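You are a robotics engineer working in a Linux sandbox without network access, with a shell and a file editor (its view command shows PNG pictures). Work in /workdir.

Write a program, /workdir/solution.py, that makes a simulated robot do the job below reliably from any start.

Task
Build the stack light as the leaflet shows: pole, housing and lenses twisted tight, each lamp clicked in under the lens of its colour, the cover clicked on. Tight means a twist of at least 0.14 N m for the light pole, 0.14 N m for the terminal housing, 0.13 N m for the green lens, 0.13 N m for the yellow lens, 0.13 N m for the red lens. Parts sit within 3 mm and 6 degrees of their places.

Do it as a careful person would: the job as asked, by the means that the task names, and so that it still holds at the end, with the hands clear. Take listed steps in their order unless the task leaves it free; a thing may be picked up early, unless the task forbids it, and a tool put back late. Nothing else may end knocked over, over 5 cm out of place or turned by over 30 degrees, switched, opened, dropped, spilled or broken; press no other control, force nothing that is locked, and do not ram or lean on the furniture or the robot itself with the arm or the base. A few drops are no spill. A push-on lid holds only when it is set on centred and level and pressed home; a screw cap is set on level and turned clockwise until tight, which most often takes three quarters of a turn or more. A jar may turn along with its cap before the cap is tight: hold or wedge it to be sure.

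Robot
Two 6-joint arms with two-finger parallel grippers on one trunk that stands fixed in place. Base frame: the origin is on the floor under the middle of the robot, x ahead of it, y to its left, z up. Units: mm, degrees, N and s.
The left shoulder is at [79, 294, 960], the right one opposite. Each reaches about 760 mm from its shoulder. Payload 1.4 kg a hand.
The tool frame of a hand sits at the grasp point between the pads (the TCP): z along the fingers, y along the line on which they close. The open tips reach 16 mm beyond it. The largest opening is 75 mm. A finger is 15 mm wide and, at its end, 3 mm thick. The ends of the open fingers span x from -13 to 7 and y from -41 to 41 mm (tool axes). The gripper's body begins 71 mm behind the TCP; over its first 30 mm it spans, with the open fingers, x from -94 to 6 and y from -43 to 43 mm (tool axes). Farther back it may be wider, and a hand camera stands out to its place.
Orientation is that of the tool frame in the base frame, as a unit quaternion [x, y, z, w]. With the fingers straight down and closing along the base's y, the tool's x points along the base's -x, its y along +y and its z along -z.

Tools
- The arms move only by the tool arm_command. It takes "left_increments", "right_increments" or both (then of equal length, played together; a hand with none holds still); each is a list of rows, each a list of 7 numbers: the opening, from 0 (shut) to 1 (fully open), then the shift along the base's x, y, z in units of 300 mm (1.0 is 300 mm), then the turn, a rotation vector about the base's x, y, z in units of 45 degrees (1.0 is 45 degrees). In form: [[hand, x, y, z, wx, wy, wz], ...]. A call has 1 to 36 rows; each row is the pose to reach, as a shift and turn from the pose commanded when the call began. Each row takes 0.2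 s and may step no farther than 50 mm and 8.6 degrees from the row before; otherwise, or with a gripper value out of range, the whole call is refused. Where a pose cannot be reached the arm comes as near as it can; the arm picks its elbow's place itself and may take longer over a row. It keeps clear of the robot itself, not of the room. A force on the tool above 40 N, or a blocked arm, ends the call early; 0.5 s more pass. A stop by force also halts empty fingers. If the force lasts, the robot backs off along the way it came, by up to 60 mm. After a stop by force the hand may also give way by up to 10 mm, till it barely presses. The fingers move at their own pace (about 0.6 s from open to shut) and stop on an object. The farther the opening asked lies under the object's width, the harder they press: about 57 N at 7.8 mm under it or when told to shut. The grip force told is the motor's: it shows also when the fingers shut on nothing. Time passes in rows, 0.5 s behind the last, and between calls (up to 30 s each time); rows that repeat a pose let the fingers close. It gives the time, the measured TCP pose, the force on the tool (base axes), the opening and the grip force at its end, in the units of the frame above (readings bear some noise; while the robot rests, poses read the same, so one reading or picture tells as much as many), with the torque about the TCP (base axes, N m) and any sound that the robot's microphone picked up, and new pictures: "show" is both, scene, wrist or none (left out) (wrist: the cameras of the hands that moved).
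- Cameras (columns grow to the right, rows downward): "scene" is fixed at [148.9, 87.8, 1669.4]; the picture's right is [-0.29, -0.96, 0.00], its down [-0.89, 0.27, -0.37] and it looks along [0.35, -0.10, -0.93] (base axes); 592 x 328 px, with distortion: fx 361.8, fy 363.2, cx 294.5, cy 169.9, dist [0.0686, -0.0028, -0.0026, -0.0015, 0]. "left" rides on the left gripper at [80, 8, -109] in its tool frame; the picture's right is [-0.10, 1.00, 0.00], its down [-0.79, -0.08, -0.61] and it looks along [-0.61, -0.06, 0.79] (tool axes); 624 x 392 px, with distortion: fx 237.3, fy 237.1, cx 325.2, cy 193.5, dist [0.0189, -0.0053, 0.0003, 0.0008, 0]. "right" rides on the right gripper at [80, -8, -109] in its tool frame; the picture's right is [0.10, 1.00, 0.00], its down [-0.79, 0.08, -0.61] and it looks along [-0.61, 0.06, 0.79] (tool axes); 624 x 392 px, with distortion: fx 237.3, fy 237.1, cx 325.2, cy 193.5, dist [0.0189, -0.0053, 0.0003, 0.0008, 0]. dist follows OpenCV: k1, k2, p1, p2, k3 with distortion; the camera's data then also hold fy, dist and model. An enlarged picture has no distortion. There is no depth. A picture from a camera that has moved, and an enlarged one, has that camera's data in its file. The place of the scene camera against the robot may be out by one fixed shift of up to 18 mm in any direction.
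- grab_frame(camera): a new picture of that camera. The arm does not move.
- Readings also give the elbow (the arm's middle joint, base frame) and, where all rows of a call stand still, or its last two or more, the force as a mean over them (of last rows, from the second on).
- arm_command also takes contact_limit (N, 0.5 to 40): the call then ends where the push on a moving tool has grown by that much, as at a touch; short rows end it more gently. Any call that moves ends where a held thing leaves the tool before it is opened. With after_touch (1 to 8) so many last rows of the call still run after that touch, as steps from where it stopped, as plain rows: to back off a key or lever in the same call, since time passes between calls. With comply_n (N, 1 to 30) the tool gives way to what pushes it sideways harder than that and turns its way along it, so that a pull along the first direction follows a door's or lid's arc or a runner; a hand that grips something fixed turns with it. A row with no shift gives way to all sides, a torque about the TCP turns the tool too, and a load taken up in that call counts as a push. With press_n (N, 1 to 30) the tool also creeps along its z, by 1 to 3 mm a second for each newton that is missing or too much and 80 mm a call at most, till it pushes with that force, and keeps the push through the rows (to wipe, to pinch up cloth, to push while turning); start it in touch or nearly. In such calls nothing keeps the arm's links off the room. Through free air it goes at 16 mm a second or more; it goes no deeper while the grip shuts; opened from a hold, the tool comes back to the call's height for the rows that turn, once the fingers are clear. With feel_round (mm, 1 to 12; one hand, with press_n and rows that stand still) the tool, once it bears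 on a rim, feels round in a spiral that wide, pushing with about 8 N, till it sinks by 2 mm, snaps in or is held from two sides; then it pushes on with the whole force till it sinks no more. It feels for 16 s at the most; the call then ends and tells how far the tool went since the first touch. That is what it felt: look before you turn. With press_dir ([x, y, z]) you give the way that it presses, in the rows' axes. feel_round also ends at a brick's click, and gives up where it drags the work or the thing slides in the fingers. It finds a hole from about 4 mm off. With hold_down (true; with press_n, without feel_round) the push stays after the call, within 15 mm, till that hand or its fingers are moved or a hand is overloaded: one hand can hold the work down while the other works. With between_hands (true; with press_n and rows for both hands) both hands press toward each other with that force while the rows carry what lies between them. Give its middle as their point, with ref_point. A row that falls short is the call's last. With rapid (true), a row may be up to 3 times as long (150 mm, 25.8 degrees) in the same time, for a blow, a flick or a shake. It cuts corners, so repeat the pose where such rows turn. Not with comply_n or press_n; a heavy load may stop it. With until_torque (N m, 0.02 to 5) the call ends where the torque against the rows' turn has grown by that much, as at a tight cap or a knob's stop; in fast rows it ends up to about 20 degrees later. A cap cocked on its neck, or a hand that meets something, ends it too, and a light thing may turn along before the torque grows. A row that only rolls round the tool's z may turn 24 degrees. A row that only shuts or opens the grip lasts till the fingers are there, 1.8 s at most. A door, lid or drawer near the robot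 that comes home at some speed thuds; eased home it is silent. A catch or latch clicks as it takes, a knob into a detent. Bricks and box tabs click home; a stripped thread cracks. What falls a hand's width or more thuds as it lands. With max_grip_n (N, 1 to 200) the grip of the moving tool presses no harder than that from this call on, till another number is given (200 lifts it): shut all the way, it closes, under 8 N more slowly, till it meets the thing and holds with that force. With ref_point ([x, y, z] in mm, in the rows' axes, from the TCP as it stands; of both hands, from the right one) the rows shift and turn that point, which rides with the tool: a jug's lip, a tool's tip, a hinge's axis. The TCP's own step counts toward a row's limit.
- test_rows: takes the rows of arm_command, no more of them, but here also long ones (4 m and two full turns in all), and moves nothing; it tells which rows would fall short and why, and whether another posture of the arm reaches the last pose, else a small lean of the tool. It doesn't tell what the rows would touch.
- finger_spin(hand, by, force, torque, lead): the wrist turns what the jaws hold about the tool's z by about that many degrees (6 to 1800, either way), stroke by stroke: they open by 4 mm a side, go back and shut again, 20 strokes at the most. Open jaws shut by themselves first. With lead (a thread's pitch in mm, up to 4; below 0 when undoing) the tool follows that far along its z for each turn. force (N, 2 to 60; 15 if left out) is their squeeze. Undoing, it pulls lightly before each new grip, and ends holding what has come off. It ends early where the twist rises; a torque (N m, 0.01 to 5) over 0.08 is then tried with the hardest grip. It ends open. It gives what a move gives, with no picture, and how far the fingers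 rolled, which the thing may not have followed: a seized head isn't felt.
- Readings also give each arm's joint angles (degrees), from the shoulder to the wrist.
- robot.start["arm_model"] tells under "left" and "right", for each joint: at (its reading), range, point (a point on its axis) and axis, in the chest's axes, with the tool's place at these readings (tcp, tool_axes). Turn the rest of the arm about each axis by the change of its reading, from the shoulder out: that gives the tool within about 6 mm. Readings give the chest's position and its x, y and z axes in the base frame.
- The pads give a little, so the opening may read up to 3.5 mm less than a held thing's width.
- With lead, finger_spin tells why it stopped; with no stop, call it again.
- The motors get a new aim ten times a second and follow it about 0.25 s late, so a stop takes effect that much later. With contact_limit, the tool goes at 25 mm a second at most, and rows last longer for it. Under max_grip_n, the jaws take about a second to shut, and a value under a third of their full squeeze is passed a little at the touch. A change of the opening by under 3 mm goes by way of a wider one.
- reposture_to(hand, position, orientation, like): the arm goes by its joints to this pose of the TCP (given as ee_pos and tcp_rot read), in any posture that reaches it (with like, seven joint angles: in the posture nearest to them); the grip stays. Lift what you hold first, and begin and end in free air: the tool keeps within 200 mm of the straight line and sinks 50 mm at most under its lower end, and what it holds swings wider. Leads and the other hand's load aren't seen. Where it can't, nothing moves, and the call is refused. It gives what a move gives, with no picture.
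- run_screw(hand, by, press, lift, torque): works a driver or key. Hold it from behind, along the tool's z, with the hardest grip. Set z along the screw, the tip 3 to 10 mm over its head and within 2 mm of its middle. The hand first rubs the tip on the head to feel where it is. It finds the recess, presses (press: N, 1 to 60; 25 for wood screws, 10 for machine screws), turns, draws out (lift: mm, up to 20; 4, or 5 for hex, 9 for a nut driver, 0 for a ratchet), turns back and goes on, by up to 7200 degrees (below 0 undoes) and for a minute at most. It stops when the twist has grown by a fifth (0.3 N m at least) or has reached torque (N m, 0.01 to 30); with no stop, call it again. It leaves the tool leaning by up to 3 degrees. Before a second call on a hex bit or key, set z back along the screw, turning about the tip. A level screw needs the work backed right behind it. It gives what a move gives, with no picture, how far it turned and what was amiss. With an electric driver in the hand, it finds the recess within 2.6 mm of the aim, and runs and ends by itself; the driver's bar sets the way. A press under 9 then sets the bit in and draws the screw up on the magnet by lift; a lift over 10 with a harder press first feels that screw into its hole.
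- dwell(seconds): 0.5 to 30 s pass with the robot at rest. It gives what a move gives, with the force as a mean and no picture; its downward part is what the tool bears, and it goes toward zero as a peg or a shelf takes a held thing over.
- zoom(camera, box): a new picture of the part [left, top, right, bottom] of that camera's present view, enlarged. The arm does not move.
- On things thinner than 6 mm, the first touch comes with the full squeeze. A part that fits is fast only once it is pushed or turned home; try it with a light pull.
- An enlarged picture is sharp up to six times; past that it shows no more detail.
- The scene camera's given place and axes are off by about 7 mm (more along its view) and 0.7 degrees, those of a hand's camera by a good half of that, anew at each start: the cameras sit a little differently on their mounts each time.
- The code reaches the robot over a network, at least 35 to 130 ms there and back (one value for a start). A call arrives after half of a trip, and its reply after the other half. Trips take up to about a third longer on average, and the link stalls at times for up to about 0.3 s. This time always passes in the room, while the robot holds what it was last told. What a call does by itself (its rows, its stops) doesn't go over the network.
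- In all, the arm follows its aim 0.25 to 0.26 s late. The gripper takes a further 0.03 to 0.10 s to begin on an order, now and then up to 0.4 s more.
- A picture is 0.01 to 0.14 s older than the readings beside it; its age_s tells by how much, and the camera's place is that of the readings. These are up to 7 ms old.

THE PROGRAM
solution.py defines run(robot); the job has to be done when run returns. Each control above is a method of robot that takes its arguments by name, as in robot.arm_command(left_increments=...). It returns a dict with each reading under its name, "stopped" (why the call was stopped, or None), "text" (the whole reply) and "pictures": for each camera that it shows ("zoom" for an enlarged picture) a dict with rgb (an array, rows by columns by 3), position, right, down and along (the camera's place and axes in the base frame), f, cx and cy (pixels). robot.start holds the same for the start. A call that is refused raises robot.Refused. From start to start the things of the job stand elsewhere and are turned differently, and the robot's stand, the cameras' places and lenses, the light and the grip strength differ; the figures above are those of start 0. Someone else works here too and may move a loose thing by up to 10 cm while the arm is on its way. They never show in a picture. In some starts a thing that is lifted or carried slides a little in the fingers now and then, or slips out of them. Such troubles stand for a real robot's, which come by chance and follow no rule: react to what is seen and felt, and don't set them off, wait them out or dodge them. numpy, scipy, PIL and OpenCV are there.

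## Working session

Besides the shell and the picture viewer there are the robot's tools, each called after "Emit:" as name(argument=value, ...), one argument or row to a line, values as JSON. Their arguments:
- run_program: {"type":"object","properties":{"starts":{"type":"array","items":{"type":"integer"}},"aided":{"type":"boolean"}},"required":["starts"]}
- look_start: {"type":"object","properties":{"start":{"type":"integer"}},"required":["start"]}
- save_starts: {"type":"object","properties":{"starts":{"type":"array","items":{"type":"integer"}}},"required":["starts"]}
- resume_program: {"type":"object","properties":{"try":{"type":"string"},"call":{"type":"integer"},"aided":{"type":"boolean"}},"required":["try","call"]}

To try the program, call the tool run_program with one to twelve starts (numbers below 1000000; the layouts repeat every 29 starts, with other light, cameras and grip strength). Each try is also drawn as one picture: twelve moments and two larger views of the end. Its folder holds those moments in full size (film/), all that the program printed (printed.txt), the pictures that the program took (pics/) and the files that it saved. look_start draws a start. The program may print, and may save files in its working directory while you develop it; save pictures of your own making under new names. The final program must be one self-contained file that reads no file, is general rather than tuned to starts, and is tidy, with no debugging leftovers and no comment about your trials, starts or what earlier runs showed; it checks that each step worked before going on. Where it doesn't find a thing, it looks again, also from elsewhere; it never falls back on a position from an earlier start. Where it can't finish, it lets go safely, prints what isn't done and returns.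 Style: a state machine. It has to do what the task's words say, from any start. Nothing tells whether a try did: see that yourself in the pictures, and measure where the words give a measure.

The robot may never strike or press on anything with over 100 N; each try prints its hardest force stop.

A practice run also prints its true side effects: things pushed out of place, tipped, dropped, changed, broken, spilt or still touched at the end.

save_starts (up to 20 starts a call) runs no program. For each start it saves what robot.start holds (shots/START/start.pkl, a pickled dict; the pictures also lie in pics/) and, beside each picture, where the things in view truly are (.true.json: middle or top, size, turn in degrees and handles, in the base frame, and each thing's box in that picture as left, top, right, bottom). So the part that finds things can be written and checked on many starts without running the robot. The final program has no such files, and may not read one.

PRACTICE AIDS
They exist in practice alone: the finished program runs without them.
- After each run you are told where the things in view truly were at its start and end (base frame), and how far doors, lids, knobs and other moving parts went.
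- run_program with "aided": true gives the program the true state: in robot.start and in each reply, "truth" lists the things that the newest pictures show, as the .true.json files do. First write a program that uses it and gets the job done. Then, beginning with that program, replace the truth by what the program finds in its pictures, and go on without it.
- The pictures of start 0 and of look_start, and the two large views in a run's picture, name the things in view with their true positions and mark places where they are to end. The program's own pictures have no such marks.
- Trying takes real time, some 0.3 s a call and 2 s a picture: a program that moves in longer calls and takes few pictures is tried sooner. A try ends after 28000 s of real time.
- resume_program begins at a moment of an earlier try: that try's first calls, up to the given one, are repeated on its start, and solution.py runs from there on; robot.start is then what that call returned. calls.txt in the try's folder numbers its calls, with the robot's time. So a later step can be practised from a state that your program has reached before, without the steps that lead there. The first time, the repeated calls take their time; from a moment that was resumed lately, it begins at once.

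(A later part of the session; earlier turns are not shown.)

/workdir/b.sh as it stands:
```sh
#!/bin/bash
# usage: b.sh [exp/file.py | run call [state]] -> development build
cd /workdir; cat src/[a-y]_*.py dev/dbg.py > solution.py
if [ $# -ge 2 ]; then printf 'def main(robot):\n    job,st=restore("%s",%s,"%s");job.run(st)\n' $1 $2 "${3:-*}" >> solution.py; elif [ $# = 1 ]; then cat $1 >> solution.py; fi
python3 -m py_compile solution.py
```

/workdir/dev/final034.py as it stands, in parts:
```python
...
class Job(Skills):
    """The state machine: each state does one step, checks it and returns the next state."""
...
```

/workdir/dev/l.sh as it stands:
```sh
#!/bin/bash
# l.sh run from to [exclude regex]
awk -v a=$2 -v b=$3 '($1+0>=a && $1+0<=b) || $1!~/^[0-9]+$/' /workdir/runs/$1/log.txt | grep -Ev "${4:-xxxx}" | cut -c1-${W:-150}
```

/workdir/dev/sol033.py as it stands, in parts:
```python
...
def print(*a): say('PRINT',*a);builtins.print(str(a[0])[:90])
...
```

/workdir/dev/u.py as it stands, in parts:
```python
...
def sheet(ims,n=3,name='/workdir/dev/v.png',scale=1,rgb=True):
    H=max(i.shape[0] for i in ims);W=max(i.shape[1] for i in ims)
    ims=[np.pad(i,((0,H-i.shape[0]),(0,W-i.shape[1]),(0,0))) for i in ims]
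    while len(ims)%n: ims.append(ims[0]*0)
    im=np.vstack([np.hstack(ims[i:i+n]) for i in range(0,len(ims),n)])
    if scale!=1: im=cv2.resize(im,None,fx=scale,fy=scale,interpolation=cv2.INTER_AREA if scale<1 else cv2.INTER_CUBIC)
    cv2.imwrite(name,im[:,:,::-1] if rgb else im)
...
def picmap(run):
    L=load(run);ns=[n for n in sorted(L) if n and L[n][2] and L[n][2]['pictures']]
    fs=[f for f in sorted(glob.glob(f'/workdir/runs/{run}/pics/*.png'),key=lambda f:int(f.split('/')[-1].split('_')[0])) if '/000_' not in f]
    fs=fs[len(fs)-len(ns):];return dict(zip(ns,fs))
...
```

Emit:
run_program(
  starts=[1010,1011,1012,1013,1014,1015,1016,1017,1018,1019,1020,1021],
)

```text
start 1010: the program ran to its end; ended at 1443 s after 738 calls; force stops 0; side effects: none; picture: runs/034_start1010/film.png
truly, at the start (base frame, mm): light foot middle [491.0, 85.0, 754.0], turned 48.0 degrees; light pole middle [291.0, 114.0, 769.0], turned 12.0 degrees; terminal housing middle [355.0, 41.0, 760.0], turned -158.0 degrees; green lamp insert middle [496.0, -51.0, 757.0], turned -122.0 degrees; green lens middle [573.0, -30.0, 766.0], turned -57.0 degrees; yellow lamp insert middle [435.0, -130.0, 757.0], turned 172.0 degrees; yellow lens middle [317.0, 369.0, 766.0], turned 31.0 degrees; red lamp insert middle [347.0, -65.0, 757.0], turned -157.0 degrees; red lens middle [627.0, 57.0, 766.0], turned 26.0 degrees; top cover middle [401.0, 135.0, 747.0], turned -146.0 degrees; guard post middle [186.0, 355.0, 755.0], turned -45.0 degrees; guard post middle [134.0, 398.0, 755.0], turned -45.0 degrees; guard post middle [82.0, 442.0, 755.0], turned -45.0 degrees; stack light leaflet middle [671.0, 252.0, 873.0], turned -50.0 degrees; lamp holder middle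 [453.0, -78.0, 747.0], turned -45.0 degrees
truly, at the end (base frame, mm): light foot middle [347.0, 221.0, 754.0], turned -55.0 degrees; light pole middle [347.0, 221.0, 790.0], turned -69.0 degrees; terminal housing middle [347.0, 221.0, 830.0], turned 132.0 degrees; green lens middle [347.0, 221.0, 871.0], turned 157.0 degrees; yellow lens middle [347.0, 221.0, 917.0], turned -164.0 degrees; red lens middle [347.0, 221.0, 963.0], turned -81.0 degrees; top cover middle [347.0, 221.0, 991.0], turned -160.0 degrees; guard post middle [186.0, 355.0, 755.0], turned -45.0 degrees; guard post middle [134.0, 398.0, 755.0], turned -45.0 degrees; guard post middle [82.0, 442.0, 755.0], turned -45.0 degrees; stack light leaflet middle [671.0, 252.0, 873.0], turned -50.0 degrees; lamp holder middle [453.0, -78.0, 747.0], turned -45.0 degrees
pick (light foot): the light foot is gone from its place
The stack light is built.

start 1011: the program ran to its end; ended at 1607 s after 764 calls; force stops 0; side effects: none; picture: runs/034_start1011/film.png
truly, at the start (base frame, mm): light foot middle [474.0, 60.0, 754.0], turned -63.0 degrees; light pole middle [492.0, 179.0, 769.0], turned -75.0 degrees; terminal housing middle [397.0, 137.0, 760.0], turned -122.0 degrees; green lamp insert middle [338.0, 102.0, 757.0], turned 65.0 degrees; green lens middle [555.0, 124.0, 766.0], turned 135.0 degrees; yellow lamp insert middle [609.0, -25.0, 757.0], turned -116.0 degrees; yellow lens middle [388.0, -61.0, 766.0], turned -34.0 degrees; red lamp insert middle [398.0, -186.0, 757.0], turned 63.0 degrees; red lens middle [524.0, -84.0, 766.0], turned -178.0 degrees; top cover middle [318.0, 179.0, 747.0], turned 42.0 degrees; guard post middle [222.0, 249.0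, 755.0], turned -45.0 degrees; guard post middle [169.0, 292.0, 755.0], turned -45.0 degrees; guard post middle [117.0, 336.0, 755.0], turned -45.0 degrees; stack light leaflet middle [693.0, 187.0, 873.0], turned -46.0 degrees; lamp holder middle [488.0, -184.0, 747.0], turned -45.0 degrees
truly, at the end (base frame, mm): light foot middle [389.0, 372.0, 754.0], turned -129.0 degrees; light pole middle [389.0, 372.0, 790.0], turned 170.0 degrees; terminal housing middle [389.0, 372.0, 830.0], turned -176.0 degrees; green lens middle [389.0, 372.0, 871.0], turned 36.0 degrees; yellow lens middle [389.0, 372.0, 917.0], turned -115.0 degrees; red lens middle [389.0, 372.0, 963.0], turned 118.0 degrees; top cover middle [389.0, 372.0, 991.0], turned 90.0 degrees; guard post middle [222.0, 249.0, 755.0], turned -45.0 degrees; guard post middle [169.0, 292.0, 755.0], turned -45.0 degrees; guard post middle [117.0, 336.0, 755.0], turned -45.0 degrees; lamp holder middle [488.0, -184.0, 747.0], turned -45.0 degrees; bench guard leaflet middle [180.0, 731.0, 873.0], turned -45.0 degrees
set_down (light foot): no free way was found
The stack light is built.

start 1012: the program ran to its end; ended at 1448 s after 731 calls; force stops 0; side effects: none; picture: runs/034_start1012/film.png
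truly, at the start (base frame, mm): light foot middle [489.0, 70.0, 754.0], turned -46.0 degrees; light pole middle [521.0, -63.0, 769.0], turned -147.0 degrees; terminal housing middle [350.0, -30.0, 760.0], turned -13.0 degrees; green lamp insert middle [380.0, 69.0, 757.0], turned -176.0 degrees; green lens middle [567.0, 10.0, 766.0], turned -173.0 degrees; yellow lens middle [398.0, 146.0, 766.0], turned 79.0 degrees; red lamp insert middle [409.0, 26.0, 757.0], turned -176.0 degrees; red lens middle [670.0, 55.0, 766.0], turned -133.0 degrees; top cover middle [352.0, 248.0, 747.0], turned -117.0 degrees; guard post middle [222.0, 319.0, 755.0], turned -45.0 degrees; guard post middle [169.0, 363.0, 755.0], turned -45.0 degrees; guard post middle [117.0, 407.0, 755.0], turned -45.0 degrees; stack light leaflet middle [637.0, 339.0, 873.0], turned -50.0 degrees
truly, at the end (base frame, mm): light pole middle [291.0, 121.0, 790.0], turned 45.0 degrees; terminal housing middle [291.0, 121.0, 830.0], turned -98.0 degrees; green lens middle [291.0, 121.0, 871.0], turned 1.0 degrees; yellow lens middle [291.0, 121.0, 917.0], turned -75.0 degrees; red lens middle [291.0, 121.0, 963.0], turned 120.0 degrees; top cover middle [291.0, 121.0, 991.0], turned -144.0 degrees; guard post middle [169.0, 363.0, 755.0], turned -45.0 degrees; guard post middle [117.0, 407.0, 755.0], turned -45.0 degrees; stack light leaflet middle [637.0, 339.0, 873.0], turned -50.0 degrees; lamp holder middle [488.0, -113.0, 747.0], turned -45.0 degrees
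pick (green lens): the green lens is gone from its place
The stack light is built.

start 1013: the program ran to its end; ended at 1575 s after 779 calls; force stops 0; side effects: none; picture: runs/034_start1013/film.png
truly, at the start (base frame, mm): light foot middle [634.0, -64.0, 754.0], turned -31.0 degrees; light pole middle [410.0, 87.0, 769.0], turned -14.0 degrees; terminal housing middle [442.0, -14.0, 760.0], turned -44.0 degrees; green lamp insert middle [310.0, 73.0, 757.0], turned 168.0 degrees; green lens middle [548.0, -138.0, 766.0], turned 22.0 degrees; yellow lamp insert middle [470.0, -234.0, 757.0], turned -176.0 degrees; yellow lens middle [346.0, 144.0, 766.0], turned 120.0 degrees; red lamp insert middle [503.0, 116.0, 757.0], turned 94.0 degrees; red lens middle [438.0, 173.0, 766.0], turned -14.0 degrees; top cover middle [246.0, 104.0, 747.0], turned -121.0 degrees; lamp holder middle [417.0, -113.0, 747.0], turned -45.0 degrees; guard post middle [151.0, 319.0, 755.0], turned -45.0 degrees; stack light leaflet middle [662.0, 214.0, 873.0], turned -39.0 degrees
truly, at the end (base frame, mm): light foot middle [341.0, 374.0, 754.0], turned -95.0 degrees; light pole middle [341.0, 374.0, 790.0], turned -83.0 degrees; terminal housing middle [341.0, 374.0, 830.0], turned -88.0 degrees; green lens middle [341.0, 374.0, 871.0], turned -86.0 degrees; yellow lens middle [341.0, 374.0, 917.0], turned 23.0 degrees; red lens middle [341.0, 374.0, 963.0], turned -85.0 degrees; top cover middle [341.0, 374.0, 991.0], turned -72.0 degrees; lamp holder middle [417.0, -113.0, 747.0], turned -45.0 degrees; stack light leaflet middle [662.0, 214.0, 873.0], turned -39.0 degrees
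set_down (light foot): no free way was found
The stack light is built.

start 1014: the program ran to its end; ended at 1461 s after 730 calls; force stops 0; side effects: none; picture: runs/034_start1014/film.png
truly, at the start (base frame, mm): light foot middle [350.0, 61.0, 754.0], turned -126.0 degrees; light pole middle [378.0, 176.0, 769.0], turned 122.0 degrees; terminal housing middle [338.0, -94.0, 760.0], turned 24.0 degrees; green lamp insert middle [463.0, -24.0, 757.0], turned -84.0 degrees; green lens middle [566.0, -129.0, 766.0], turned 126.0 degrees; yellow lamp insert middle [417.0, -152.0, 757.0], turned -133.0 degrees; yellow lens middle [403.0, -235.0, 766.0], turned -98.0 degrees; red lamp insert middle [730.0, -109.0, 757.0], turned 82.0 degrees; red lens middle [677.0, 23.0, 766.0], turned -102.0 degrees; top cover middle [552.0, 134.0, 747.0], turned -2.0 degrees; guard post middle [257.0, 213.0, 755.0], turned -45.0 degrees; guard post middle [205.0, 257.0, 755.0], turned -45.0 degrees; lamp holder middle [523.0, -219.0, 747.0], turned -45.0 degrees; guard post middle [152.0, 301.0, 755.0], turned -45.0 degrees; stack light leaflet middle [681.0, 252.0, 873.0], turned -43.0 degrees
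truly, at the end (base frame, mm): light foot middle [310.0, 85.0, 754.0], turned 129.0 degrees; terminal housing middle [310.0, 85.0, 830.0], turned -55.0 degrees; green lens middle [310.0, 85.0, 871.0], turned -2.0 degrees; yellow lens middle [310.0, 85.0, 917.0], turned 133.0 degrees; red lens middle [310.0, 85.0, 963.0], turned 139.0 degrees; top cover middle [310.0, 85.0, 991.0], turned 0.0 degrees; guard post middle [205.0, 257.0, 755.0], turned -45.0 degrees; guard post middle [257.0, 213.0, 755.0], turned -45.0 degrees; guard post middle [152.0, 301.0, 755.0], turned -45.0 degrees; lamp holder middle [523.0, -219.0, 747.0], turned -45.0 degrees; bench guard leaflet middle [215.0, 696.0, 873.0], turned -45.0 degrees; stack light leaflet middle [681.0, 252.0, 873.0], turned -43.0 degrees
The stack light is built.

start 1015: the program ran to its end; ended at 1394 s after 701 calls; force stops 0; side effects: none; picture: runs/034_start1015/film.png
truly, at the start (base frame, mm): light foot middle [333.0, 150.0, 754.0], turned -127.0 degrees; light pole middle [416.0, 37.0, 769.0], turned 146.0 degrees; terminal housing middle [272.0, 39.0, 760.0], turned 48.0 degrees; green lamp insert middle [599.0, 5.0, 757.0], turned -161.0 degrees; green lens middle [633.0, -168.0, 766.0], turned -116.0 degrees; yellow lamp insert middle [511.0, 44.0, 757.0], turned 166.0 degrees; yellow lens middle [357.0, -22.0, 766.0], turned 17.0 degrees; red lamp insert middle [610.0, 109.0, 757.0], turned -72.0 degrees; red lens middle [522.0, -34.0, 766.0], turned -120.0 degrees; top cover middle [371.0, 268.0, 747.0], turned 165.0 degrees; lamp holder middle [488.0, -113.0, 747.0], turned -45.0 degrees; guard post middle [222.0, 319.0, 755.0], turned -45.0 degrees; guard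 post middle [169.0, 363.0, 755.0], turned -45.0 degrees
truly, at the end (base frame, mm): light foot middle [330.0, 148.0, 754.0], turned 134.0 degrees; terminal housing middle [330.0, 148.0, 830.0], turned -14.0 degrees; green lens middle [330.0, 148.0, 871.0], turned 65.0 degrees; yellow lens middle [330.0, 148.0, 917.0], turned -105.0 degrees; red lens middle [330.0, 148.0, 963.0], turned 132.0 degrees; top cover middle [330.0, 148.0, 991.0], turned 141.0 degrees; guard post middle [222.0, 319.0, 755.0], turned -45.0 degrees; guard post middle [169.0, 363.0, 755.0], turned -45.0 degrees; guard post middle [117.0, 407.0, 755.0], turned -45.0 degrees; lamp holder middle [488.0, -113.0, 747.0], turned -45.0 degrees
The stack light is built.

start 1016: the program ran to its end; ended at 1672 s after 807 calls; force stops 0; side effects: none; picture: runs/034_start1016/film.png
truly, at the start (base frame, mm): light foot middle [525.0, 235.0, 754.0], turned -31.0 degrees; light pole middle [685.0, 162.0, 769.0], turned -52.0 degrees; terminal housing middle [387.0, 97.0, 760.0], turned 49.0 degrees; green lamp insert middle [533.0, 94.0, 757.0], turned -31.0 degrees; green lens middle [536.0, -185.0, 766.0], turned -18.0 degrees; yellow lamp insert middle [602.0, -62.0, 757.0], turned -36.0 degrees; yellow lens middle [491.0, 52.0, 766.0], turned 74.0 degrees; red lamp insert middle [360.0, 219.0, 757.0], turned 59.0 degrees; red lens middle [564.0, -15.0, 766.0], turned 157.0 degrees; top cover middle [430.0, 347.0, 747.0], turned 117.0 degrees; guard post middle [292.0, 319.0, 755.0], turned -45.0 degrees; guard post middle [240.0, 363.0, 755.0], turned -45.0 degrees; lamp holder middle [559.0, -113.0, 747.0], turned -45.0 degrees
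truly, at the end (base frame, mm): light foot middle [282.0, 122.0, 754.0], turned 180.0 degrees; light pole middle [282.0, 122.0, 790.0], turned 56.0 degrees; terminal housing middle [282.0, 122.0, 830.0], turned -65.0 degrees; green lens middle [282.0, 122.0, 871.0], turned -154.0 degrees; yellow lens middle [282.0, 122.0, 917.0], turned -75.0 degrees; red lens middle [282.0, 122.0, 963.0], turned 59.0 degrees; top cover middle [282.0, 122.0, 991.0], turned 71.0 degrees; guard post middle [292.0, 319.0, 755.0], turned -45.0 degrees; guard post middle [240.0, 363.0, 755.0], turned -45.0 degrees; guard post middle [188.0, 407.0, 755.0], turned -45.0 degrees
pick (terminal housing): the terminal housing is gone from its place
The stack light is built.

start 1017: the program ran to its end; ended at 1571 s after 778 calls; force stops 0; side effects: none; picture: runs/034_start1017/film.png
truly, at the start (base frame, mm): light foot middle [465.0, -80.0, 754.0], turned 147.0 degrees; light pole middle [455.0, 163.0, 769.0], turned 157.0 degrees; terminal housing middle [307.0, -93.0, 760.0], turned -32.0 degrees; green lamp insert middle [480.0, 53.0, 757.0], turned 39.0 degrees; green lens middle [757.0, -151.0, 766.0], turned 85.0 degrees; yellow lamp insert middle [600.0, -76.0, 757.0], turned -105.0 degrees; yellow lens middle [332.0, 10.0, 766.0], turned -55.0 degrees; red lamp insert middle [616.0, -199.0, 757.0], turned 5.0 degrees; red lens middle [439.0, -200.0, 766.0], turned 146.0 degrees; top cover middle [562.0, -14.0, 747.0], turned 46.0 degrees; guard post middle [292.0, 178.0, 755.0], turned -45.0 degrees; guard post middle [240.0, 222.0, 755.0], turned -45.0 degrees; guard post middle [188.0, 265.0, 755.0], turned -45.0 degrees; lamp holder middle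 [559.0, -255.0, 747.0], turned -45.0 degrees
truly, at the end (base frame, mm): light foot middle [358.0, 117.0, 754.0], turned 49.0 degrees; terminal housing middle [358.0, 117.0, 830.0], turned -62.0 degrees; green lens middle [358.0, 117.0, 871.0], turned -59.0 degrees; yellow lens middle [358.0, 117.0, 917.0], turned -179.0 degrees; red lens middle [358.0, 117.0, 963.0], turned 52.0 degrees; top cover middle [358.0, 117.0, 991.0], turned 46.0 degrees; guard post middle [240.0, 222.0, 755.0], turned -45.0 degrees; guard post middle [188.0, 265.0, 755.0], turned -45.0 degrees; guard post middle [292.0, 178.0, 755.0], turned -45.0 degrees; bench guard leaflet middle [250.0, 660.0, 873.0], turned -45.0 degrees; lamp holder middle [559.0, -255.0, 747.0], turned -45.0 degrees; guard foot middle [60.0, 470.0, 753.0], turned -45.0 degrees
The stack light is built.

start 1018: the program ran to its end; ended at 1322 s after 681 calls; force stops 0; side effects: none; picture: runs/034_start1018/film.png
truly, at the start (base frame, mm): light foot middle [657.0, 21.0, 754.0], turned -61.0 degrees; light pole middle [388.0, 218.0, 769.0], turned -156.0 degrees; terminal housing middle [350.0, 321.0, 760.0], turned 92.0 degrees; green lamp insert middle [527.0, -86.0, 757.0], turned 127.0 degrees; green lens middle [518.0, 173.0, 766.0], turned 164.0 degrees; yellow lamp insert middle [520.0, -38.0, 757.0], turned 113.0 degrees; yellow lens middle [475.0, 39.0, 766.0], turned 145.0 degrees; red lamp insert middle [596.0, -194.0, 757.0], turned -29.0 degrees; red lens middle [386.0, 9.0, 766.0], turned 22.0 degrees; top cover middle [277.0, 164.0, 747.0], turned -99.0 degrees; guard post middle [222.0, 319.0, 755.0], turned -45.0 degrees; guard post middle [169.0, 363.0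, 755.0], turned -45.0 degrees; stack light leaflet middle [597.0, 350.0, 873.0], turned -48.0 degrees; guard post middle [117.0, 407.0, 755.0], turned -45.0 degrees; lamp holder middle [488.0, -113.0, 747.0], turned -45.0 degrees
truly, at the end (base frame, mm): light foot middle [324.0, 89.0, 754.0], turned 163.0 degrees; light pole middle [324.0, 89.0, 790.0], turned 68.0 degrees; terminal housing middle [324.0, 89.0, 830.0], turned -46.0 degrees; green lens middle [324.0, 89.0, 871.0], turned -23.0 degrees; yellow lens middle [324.0, 89.0, 917.0], turned 12.0 degrees; red lens middle [324.0, 89.0, 963.0], turned -113.0 degrees; top cover middle [324.0, 89.0, 991.0], turned -70.0 degrees; guard post middle [222.0, 319.0, 755.0], turned -45.0 degrees; guard post middle [169.0, 363.0, 755.0], turned -45.0 degrees; stack light leaflet middle [597.0, 350.0, 873.0], turned -48.0 degrees; guard post middle [117.0, 407.0, 755.0], turned -45.0 degrees; lamp holder middle [488.0, -113.0, 747.0], turned -45.0 degrees
The stack light is built.

start 1019: the program ran to its end; ended at 1631 s after 790 calls; force stops 0; side effects: none; picture: runs/034_start1019/film.png
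truly, at the start (base frame, mm): light foot middle [462.0, 109.0, 754.0], turned -137.0 degrees; light pole middle [394.0, 249.0, 769.0], turned 77.0 degrees; terminal housing middle [344.0, 51.0, 760.0], turned -155.0 degrees; green lamp insert middle [345.0, -31.0, 757.0], turned 46.0 degrees; green lens middle [684.0, -82.0, 766.0], turned 14.0 degrees; yellow lamp insert middle [594.0, 34.0, 757.0], turned -104.0 degrees; yellow lens middle [555.0, 178.0, 766.0], turned 35.0 degrees; red lamp insert middle [304.0, -40.0, 757.0], turned -149.0 degrees; red lens middle [416.0, -6.0, 766.0], turned 52.0 degrees; top cover middle [634.0, 90.0, 747.0], turned 150.0 degrees; guard post middle [222.0, 319.0, 755.0], turned -45.0 degrees; guard post middle [169.0, 363.0, 755.0], turned -45.0 degrees; lamp holder middle [488.0, -113.0, 747.0], turned -45.0 degrees; guard post middle [117.0, 407.0, 755.0], turned -45.0 degrees; stack light leaflet middle [731.0, 269.0, 873.0], turned -39.0 degrees
truly, at the end (base frame, mm): light foot middle [308.0, 150.0, 754.0], turned 113.0 degrees; light pole middle [308.0, 150.0, 790.0], turned -51.0 degrees; terminal housing middle [308.0, 150.0, 830.0], turned 122.0 degrees; green lens middle [308.0, 150.0, 871.0], turned 140.0 degrees; yellow lens middle [308.0, 150.0, 917.0], turned -109.0 degrees; red lens middle [308.0, 150.0, 963.0], turned -53.0 degrees; top cover middle [308.0, 150.0, 991.0], turned 138.0 degrees; guard post middle [117.0, 407.0, 755.0], turned -45.0 degrees; lamp holder middle [488.0, -113.0, 747.0], turned -45.0 degrees
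pick (green lens): the green lens has moved
pick (green lens): the green lens has moved
pick (green lens): the green lens is gone from its place
pick (green lens): the yellow lamp is gone from its place
The stack light is built.

start 1020: the program ran to its end; ended at 1395 s after 723 calls; force stops 0; side effects: none; picture: runs/034_start1020/film.png
truly, at the start (base frame, mm): light foot middle [490.0, 117.0, 754.0], turned 27.0 degrees; light pole middle [507.0, -106.0, 769.0], turned -5.0 degrees; terminal housing middle [294.0, -119.0, 760.0], turned 71.0 degrees; green lamp insert middle [509.0, -174.0, 757.0], turned 92.0 degrees; green lens middle [508.0, -38.0, 766.0], turned -114.0 degrees; yellow lamp insert middle [372.0, 57.0, 757.0], turned 140.0 degrees; yellow lens middle [578.0, -175.0, 766.0], turned -124.0 degrees; red lamp insert middle [602.0, 54.0, 757.0], turned 121.0 degrees; red lens middle [512.0, 260.0, 766.0], turned -96.0 degrees; top cover middle [596.0, 242.0, 747.0], turned 161.0 degrees; lamp holder middle [365.0, -125.0, 747.0], turned -90.0 degrees; cross rail middle [330.0, 660.0, 755.0], turned -91.0 degrees; guard post middle [470.0, 505.0, 755.0], turned -90.0 degrees; guard post middle [476.0, 437.0, 755.0], turned -90.0 degrees; cross rail middle [405.0, 660.0, 755.0], turned -91.0 degrees; guard post middle [482.0, 369.0, 755.0], turned -90.0 degrees
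truly, at the end (base frame, mm): light foot middle [375.0, 220.0, 754.0], turned -75.0 degrees; terminal housing middle [375.0, 220.0, 830.0], turned 13.0 degrees; green lens middle [375.0, 220.0, 871.0], turned 103.0 degrees; yellow lens middle [375.0, 220.0, 917.0], turned 152.0 degrees; red lens middle [375.0, 220.0, 963.0], turned 153.0 degrees; top cover middle [375.0, 220.0, 991.0], turned 153.0 degrees; guard post middle [482.0, 369.0, 755.0], turned -90.0 degrees; guard post middle [476.0, 437.0, 755.0], turned -90.0 degrees; guard post middle [470.0, 505.0, 755.0], turned -90.0 degrees; lamp holder middle [365.0, -125.0, 747.0], turned -90.0 degrees; cross rail middle [330.0, 660.0, 755.0], turned -91.0 degrees; cross rail middle [405.0, 660.0, 755.0], turned -91.0 degrees
pick (terminal housing): stopped in row 9 (left hand): the held thing left the tool; the commanded pose is now the measured one
The stack light is built.

start 1021: the program ran to its end; ended at 1354 s after 694 calls; force stops 0; side effects: none; picture: runs/034_start1021/film.png
truly, at the start (base frame, mm): light foot middle [563.0, 25.0, 754.0], turned -101.0 degrees; light pole middle [415.0, -50.0, 769.0], turned 88.0 degrees; terminal housing middle [417.0, 162.0, 760.0], turned -160.0 degrees; green lamp insert middle [348.0, -45.0, 757.0], turned -61.0 degrees; green lens middle [480.0, 98.0, 766.0], turned 151.0 degrees; yellow lamp insert middle [457.0, -32.0, 757.0], turned -57.0 degrees; yellow lens middle [270.0, -7.0, 766.0], turned -124.0 degrees; red lamp insert middle [346.0, 37.0, 757.0], turned 60.0 degrees; red lens middle [583.0, -139.0, 766.0], turned -108.0 degrees; top cover middle [325.0, 226.0, 747.0], turned -143.0 degrees; guard post middle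 [222.0, 249.0, 755.0], turned -45.0 degrees; lamp holder middle [488.0, -184.0, 747.0], turned -45.0 degrees; guard post middle [169.0, 292.0, 755.0], turned -45.0 degrees; stack light leaflet middle [674.0, 227.0, 873.0], turned -51.0 degrees
truly, at the end (base frame, mm): light foot middle [283.0, 115.0, 754.0], turned 120.0 degrees; terminal housing middle [283.0, 115.0, 830.0], turned 82.0 degrees; green lens middle [283.0, 115.0, 871.0], turned -26.0 degrees; yellow lens middle [283.0, 115.0, 917.0], turned 126.0 degrees; red lens middle [283.0, 115.0, 963.0], turned 158.0 degrees; top cover middle [283.0, 115.0, 991.0], turned -155.0 degrees; guard post middle [222.0, 249.0, 755.0], turned -45.0 degrees; guard post middle [169.0, 292.0, 755.0], turned -45.0 degrees; guard post middle [117.0, 336.0, 755.0], turned -45.0 degrees; lamp holder middle [488.0, -184.0, 747.0], turned -45.0 degrees; stack light leaflet middle [674.0, 227.0, 873.0], turned -51.0 degrees
pick (terminal housing): the terminal housing is gone from its place
The stack light is built.
```

```bash
cd /workdir/runs; ls 034_start1019 | head; head -3 034_start1019/calls.txt | cut -c1-200; grep -ci snap 034_start10*/calls.txt | tr '\n' ' '; ls 034_start1019/pics | grep png | wc -l; ls 034_start1019/pics | grep png | sort -n | sed -n '150,175p' | tr '\n' ' '; cat 034_start1019/pics/$(ls 034_start1019/pics | grep json | sort -n | sed -n 100p) | cut -c1-600
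```

```text
calls.txt
film
film.png
pics
printed.txt
solution.py
1 2.7 s arm_command
2 6.5 s arm_command
3 10.8 s arm_command
034_start1010/calls.txt:0 034_start1011/calls.txt:0 034_start1012/calls.txt:0 034_start1013/calls.txt:0 034_start1014/calls.txt:0 034_start1015/calls.txt:0 034_start1016/calls.txt:0 034_start1017/calls.txt:0 034_start1018/calls.txt:0 034_start1019/calls.txt:0 034_start1020/calls.txt:0 034_start1021/calls.txt:0 265
543_right.png 545_zoom.png 546_zoom.png 548_zoom.png 549_zoom.png 554_zoom.png 555_zoom.png 558_zoom.png 559_zoom.png 567_right.png 568_left.png 569_zoom.png 570_zoom.png 573_zoom.png 574_zoom.png 585_zoom.png 586_zoom.png 590_left.png 591_zoom.png 593_zoom.png 596_zoom.png 601_zoom.png 609_left.png 610_zoom.png 612_right.png 614_zoom.png {"position": [232.7, 25.3, 872.7], "right": [0.504, 0.8636, -0.0046], "down": [0.38, -0.2169, 0.8992], "along": [0.7756, -0.455, -0.4374], "f": 897.7, "cx": 335.5, "cy": 439.2, "age_s": 0.043}
```

View /workdir/runs/034_start1019/film.png

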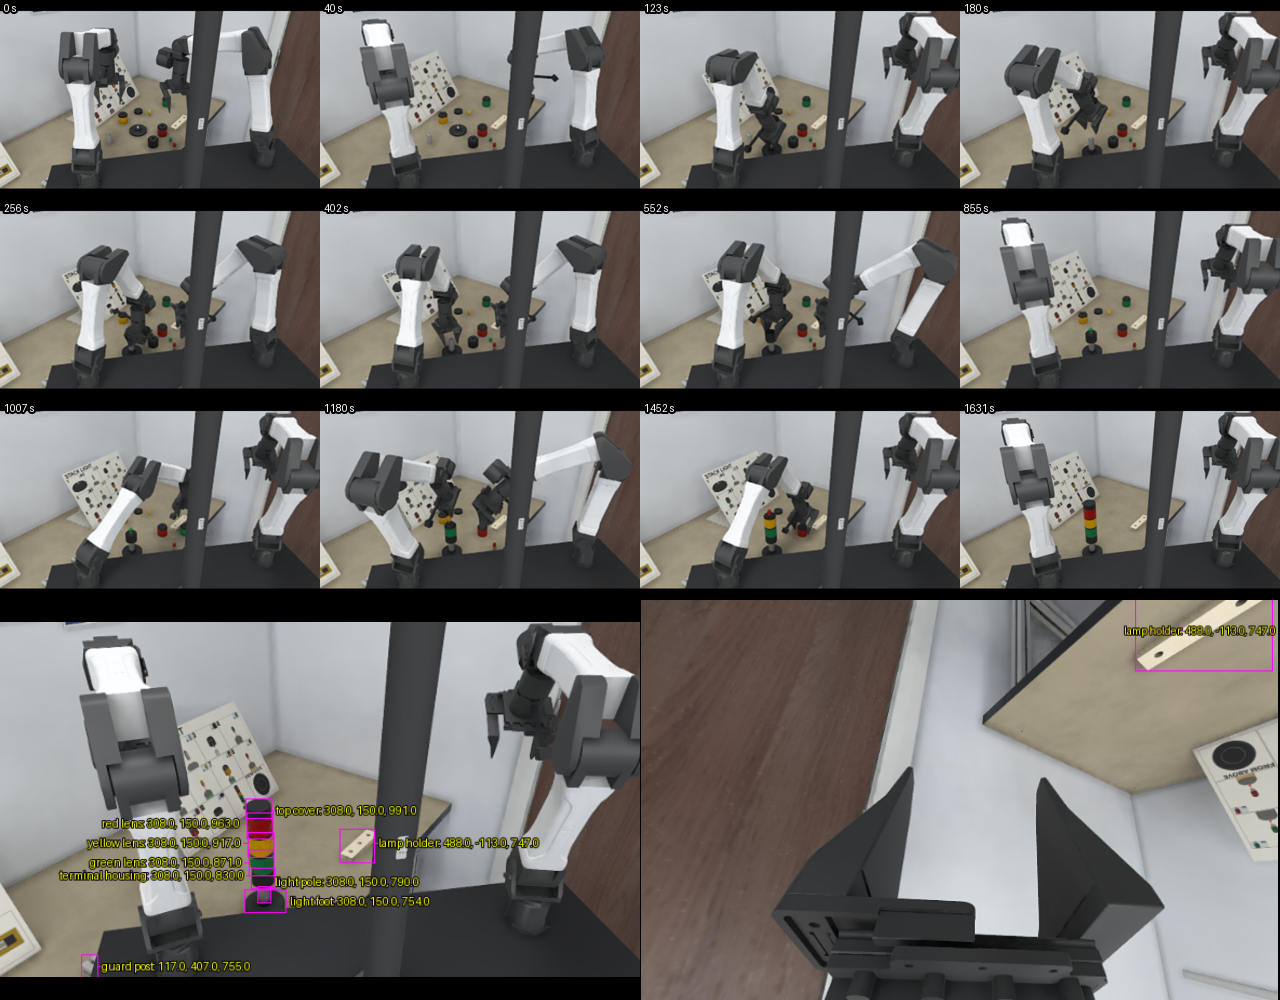

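```bash
cd /workdir/dev; cat > p.py <<'E'
from u import *
run,a,b,n=sys.argv[1],*map(int,sys.argv[2:5]);ims=[]
for f in sorted(glob.glob(f'/workdir/runs/{run}/pics/*.png'),key=lambda f:int(f.split('/')[-1].split('_')[0])):
    k=f.split('/')[-1][:-4]
    if a<=int(k.split('_')[0])<=b:
        im=cv2.resize(cv2.imread(f)[::-1,::-1],(1500//n,int(1500//n*.628)),interpolation=cv2.INTER_AREA);cv2.putText(im,k,(3,14),0,.5,(0,0,255),2);ims.append(im)
print(len(ims));sheet(ims,n,rgb=False)
E
grep -E '^(3[5-9]|4[0-9])0 ' ../runs/034_start1019/calls.txt | tr '\n' ';'; ls ../runs/034_start1019/pics | grep png | sort -n | awk -F_ '$1>350 && $1<500' | sed 's/.png//' | tr '\n' ' '; python3 p.py 034_start1019 366 455 6
```

```text
350 752.1 s zoom;360 770.0 s zoom;370 786.7 s zoom;380 801.2 s zoom;390 821.3 s grab_frame;400 836.6 s dwell;410 848.5 s grab_frame;420 876.2 s grab_frame;430 902.3 s arm_command;440 921.5 s arm_command;450 943.5 s dwell;460 964.2 s dwell;470 986.1 s arm_command;480 1007.0 s zoom;490 1025.5 s zoom;365_zoom 366_zoom 384_zoom 385_zoom 395_zoom 396_zoom 399_left 400_zoom 402_zoom 406_zoom 410_left 411_zoom 413_right 415_zoom 416_zoom 418_zoom 419_zoom 421_zoom 422_zoom 425_zoom 426_zoom 431_zoom 432_zoom 437_right 438_zoom 441_zoom 444_zoom 448_right 449_zoom 452_zoom 457_right 458_zoom 463_right 466_left 468_right 469_zoom 473_right 477_left 480_left 482_left 483_zoom 487_right 488_zoom 491_zoom 29
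```

View /workdir/dev/v.png

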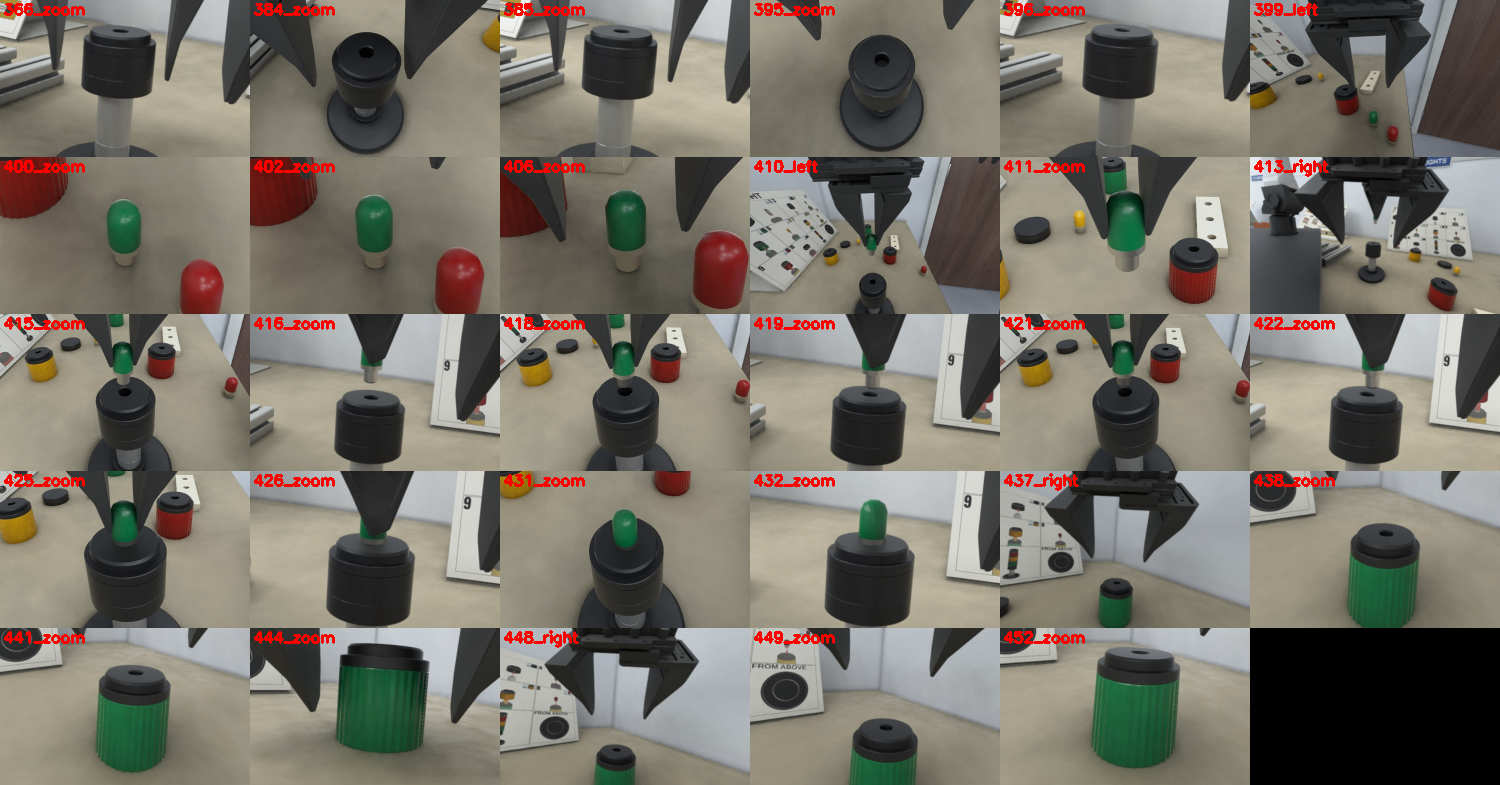

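```bash
cd /workdir/dev; python3 p.py 034_start1019 456 535 5
```

```text
25
```

View /workdir/dev/v.png

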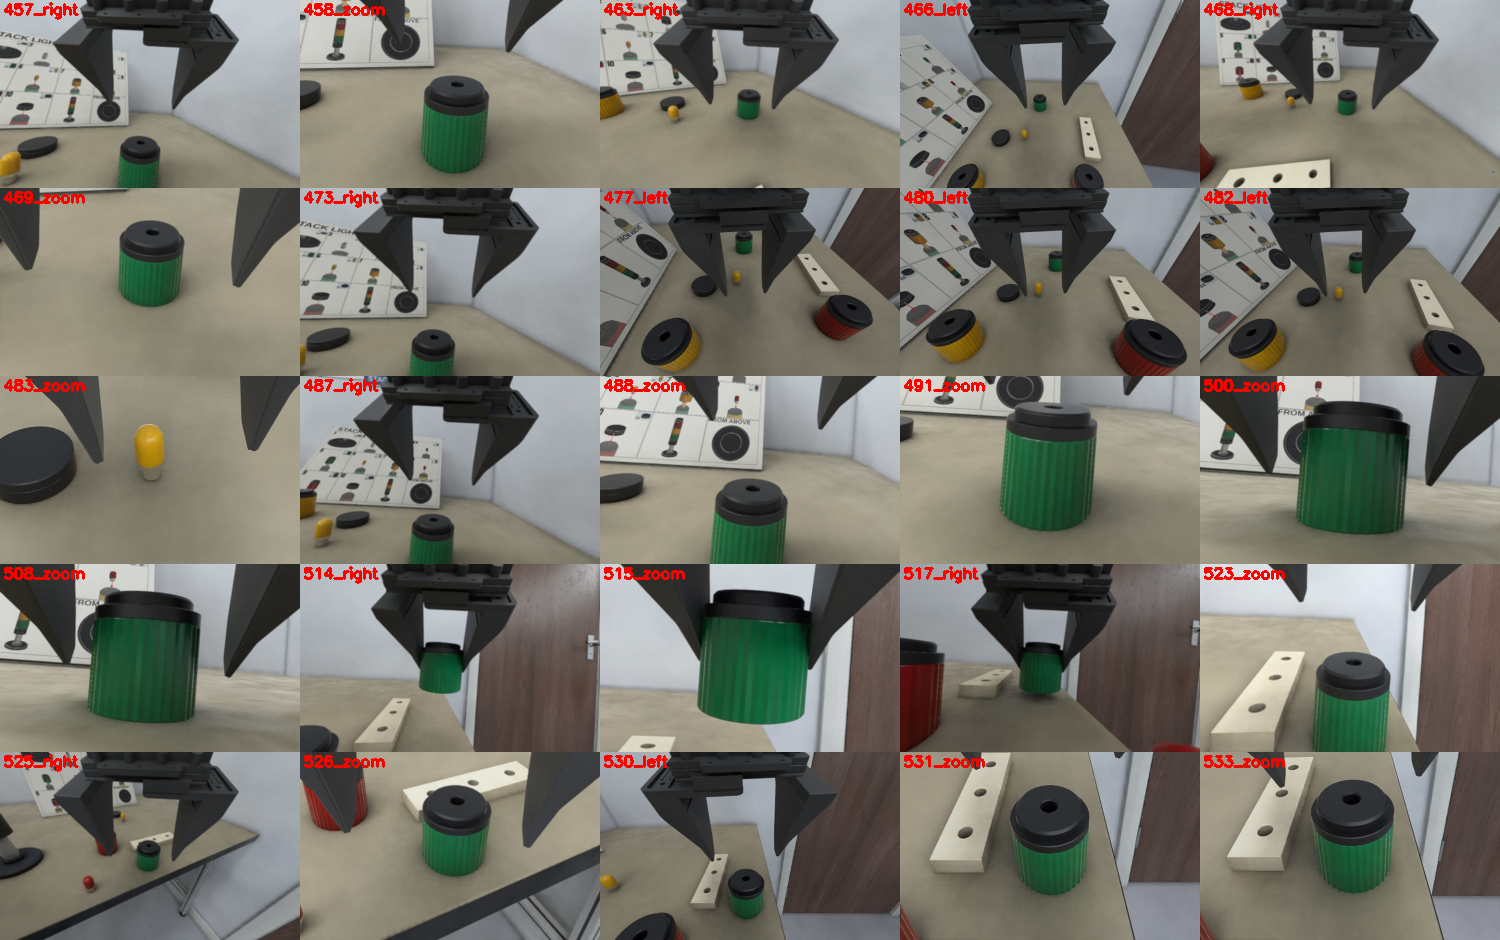

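```bash
cd /workdir; cat > exp/upto.py <<'E'
def main(robot):
    old=Job.set_on
    def set_on(self):
        return None if self.part.name=='green lens' else old(self)
    Job.set_on=set_on
    job=Job(robot);job.run(job.survey)
E
./b.sh exp/upto.py
```

```text
(no output)
```

Emit:
run_program(
  starts=[1019],
  aided=true,
)

```text
start 1019: the program ran to its end; ended at 1103 s after 516 calls; force stops 0; side effects: light green is still touched; picture: runs/035_start1019/film.png
truly, at the start (base frame, mm): light foot middle [462.0, 109.0, 754.0], turned -137.0 degrees; light pole middle [394.0, 249.0, 769.0], turned 77.0 degrees; terminal housing middle [344.0, 51.0, 760.0], turned -155.0 degrees; green lamp insert middle [345.0, -31.0, 757.0], turned 46.0 degrees; green lens middle [684.0, -82.0, 766.0], turned 14.0 degrees; yellow lamp insert middle [594.0, 34.0, 757.0], turned -104.0 degrees; yellow lens middle [555.0, 178.0, 766.0], turned 35.0 degrees; red lamp insert middle [304.0, -40.0, 757.0], turned -149.0 degrees; red lens middle [416.0, -6.0, 766.0], turned 52.0 degrees; top cover middle [634.0, 90.0, 747.0], turned 150.0 degrees; guard post middle [222.0, 319.0, 755.0], turned -45.0 degrees; guard post middle [169.0, 363.0, 755.0], turned -45.0 degrees; lamp holder middle [488.0, -113.0, 747.0], turned -45.0 degrees; guard post middle [117.0, 407.0, 755.0], turned -45.0 degrees; stack light leaflet middle [731.0, 269.0, 873.0], turned -39.0 degrees
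truly, at the end (base frame, mm): light foot middle [312.0, 153.0, 754.0], turned -174.0 degrees; light pole middle [312.0, 153.0, 790.0], turned 24.0 degrees; terminal housing middle [312.0, 153.0, 830.0], turned 162.0 degrees; green lamp insert middle [312.0, 153.0, 858.0], turned 44.0 degrees; green lens middle [404.0, -119.0, 836.0], turned -85.0 degrees; yellow lamp insert middle [594.0, 34.0, 757.0], turned -104.0 degrees; yellow lens middle [555.0, 178.0, 766.0], turned 35.0 degrees; red lamp insert middle [304.0, -40.0, 757.0], turned -149.0 degrees; red lens middle [416.0, -6.0, 766.0], turned 52.0 degrees; top cover middle [634.0, 90.0, 747.0], turned 150.0 degrees; lamp holder middle [488.0, -113.0, 747.0], turned -45.0 degrees
pick (terminal housing): the terminal housing is gone from its place
pick (green lens): the green lens is gone from its place
pick (green lens): the green lens is gone from its place
pick (green lens): the green lens is gone from its place
pick (green lens): a pose was out of reach
```

```bash
cd /workdir; cp dev/final034.py solution.py; cd dev; n=$(grep -m1 'STATE pick G' ../runs/035_start1019/log.txt | cut -d' ' -f1); W=125 ./l.sh 035_start1019 $n 500 'STATE (plan|fetch|recover)|refit' | awk '!(/ obs / && $1==p) {print} {p=$1}' | head -70
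```

```text
399 843s obs right x5.5 H1.00 g0.91
399 843s STATE pick G G right t48>48 [ 420. -135.  740.    0.    0.    1.] F5 P5 H4 g5 G6 y6 Y5 r5 R5 C5
403 854s obs right x1.0 G0.89 C0.83
404 854s obs right x2.2 G0.14
404 854s PRINT pick (green lens): the green lens is gone from its place
404 854s STATE search G  F5 P4 H4 g4 G?[684.0, -82.0, 766.0]t0 y6 Y5 r5 R6 C6
407 859s obs right x1.0 y0.98 Y0.96 C1.00
409 864s obs left x1.0 y0.86 R0.89 C1.00
409 864s claim G 2 1.23 [689.26 -83.09 766.  ] [0. 0. 1.]
411 868s obs right x1.0 G0.99 y0.97 Y0.98 C1.00
412 868s obs right x3.4 G0.90
412 868s STATE pick G G right t48>48 [ 420. -135.  740.    0.    0.    1.] F5 P4 H4 g4 G7 y6 Y5 r5 R6 C6
416 878s obs right x1.0 G0.00 y0.02 C0.05
416 878s PRINT pick (green lens): the green lens is gone from its place
417 885s STATE search G  F5 P4 H4 g4 G?[684.0, -82.0, 766.0]t0 y?[594.0, 34.0, 757.0]t0 Y5 r5 R6 C6
420 890s obs left x1.0 Y0.97 R0.97 C1.00
423 897s obs right x1.0 Y0.99 C0.88
423 897s claim y 2 1.55 [600.91  32.78 757.  ] [0. 0. 1.]
426 905s obs left x1.0 y0.91 Y0.94 R0.88 C1.00
427 905s obs left x4.0 y1.00 C0.97
430 911s obs left x1.0 y1.00 C0.99
430 911s claim G 2 1.32 [689.46 -82.   766.  ] [0. 0. 1.]
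432 917s obs right x1.0 F0.98 G1.00 Y0.91 R0.99
433 917s obs right x4.4 G0.91 C1.00
433 917s STATE pick G G right t48>48 [ 420. -135.  740.    0.    0.    1.] F5 P4 H4 g4 G6 y7 Y5 r5 R6 C6
437 929s obs right x1.0 G0.62 C0.93
438 929s obs right x2.2 G0.49
438 929s pickmiss [-3.6  -3.47 63.84]
442 938s settle r [-0.19 -0.79 -2.91  0.   -0.05  0.  ] [10.37  1.9  29.68] 13.26 [14.86  6.45  1.38] 0.0
444 944s settle r [ 0.01  0.14 -2.    0.26  0.06  0.01] [ 4.56  1.85 11.69] 13.26 [14.85  6.43  1.34] 0.0
445 944s obs right x2.1 G0.03
445 944s PRINT pick (green lens): the green lens is gone from its place
446 950s STATE search G  F4 P4 H4 g4 G?[684.0, -82.0, 766.0]t0 y7 Y5 r5 R6 C6
449 956s obs right x1.0 y0.52 Y0.14 C0.13
451 961s obs left x1.0 y0.77 Y1.00 r1.00 R0.99 C1.00
451 961s claim G 2 0.9 [690.57 -83.05 766.  ] [0. 0. 1.]
455 970s obs right x1.0 G0.99 y0.85 Y1.00 C0.97
456 970s obs right x3.5 G0.91
456 970s STATE pick G G right t48>48 [ 405. -120.  740.    0.    0.    1.] F4 P4 H4 g4 G7 y7 Y5 r5 R6 C6
459 977s obs right x1.0 G0.84 C0.98
460 977s obs right x2.3 G0.57
460 977s pickmiss [-7.55  3.02 57.48]
464 986s settle r [ 0.04  0.79 -4.12  1.41  0.02 -0.03] [ 5.56  2.7  16.  ] 13.26 [14.85  6.43  1.35] 0.0
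466 992s settle r [-0.04 -4.18  7.43 -4.1  -0.02  0.02] [-0.64 -0.62  6.77] 13.26 [14.71  6.44  1.34] 0.0
467 992s obs right x2.2 G0.62
467 992s JUMP green lens 0.62 0.96 [ 3.24 -0.46  0.    0.   -0.   -0.  ]
467 992s pickmiss [-3.02 -0.   53.45]
470 1000s REPLY ['right hand out of reach, approached as far as the arm can: row 17 (row 17: the arm is stretched; short by 2
472 1002s PRINT pick (green lens): a pose was out of reach
474 1010s STATE pick G G right t59>59 [ 405. -120.  740.    0.    0.    1.] F4 P4 H4 g4 G12 y7 Y5 r5 R6 C6
477 1016s obs right x1.0 G0.99 y0.91 Y0.84 C1.00
478 1016s obs right x1.6 G0.97 C1.00
478 1016s pickmiss [ 3.5  -0.74 72.28]
480 1019s obs right x2.2 G0.71
480 1019s pickmiss [ 0.58 -0.48 34.9 ]
482 1022s obs right x2.6 G0.87
482 1022s pickmiss [-0.91 -0.42 -0.32]
483 1024s clasp 49.1 50.1
484 1027s STATE set_down G  F4 P4 H4 g4 G7 y6 Y5 r5 R6 C6
486 1033s obs right x1.0 G0.99 R1.00
487 1033s obs right x2.6 G0.99
487 1033s inhand [29.21 -0.04 27.64 -0.85  0.   -0.52]
489 1037s obs right x1.0 G0.95 r0.81 R0.95
490 1041s settle r [ 0.06 -0.37  0.36 -0.17  0.34  0.16] [ 0.27 -0.27  1.87] 3 [10.59  3.9  -0.42] -0.7
495 1049s obs right x1.7 G0.95
497 1055s obs right x1.0 F1.00 P0.95 H1.00 G0.97 y0.94 Y1.00 r1.00 R0.98 C0.97
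498 1055s obs right x2.7 G0.86 R0.98
498 1055s STATE pick G G left t25>25 None F4 P4 H4 g4 G6 y6 Y5 r5 R5 C6
```

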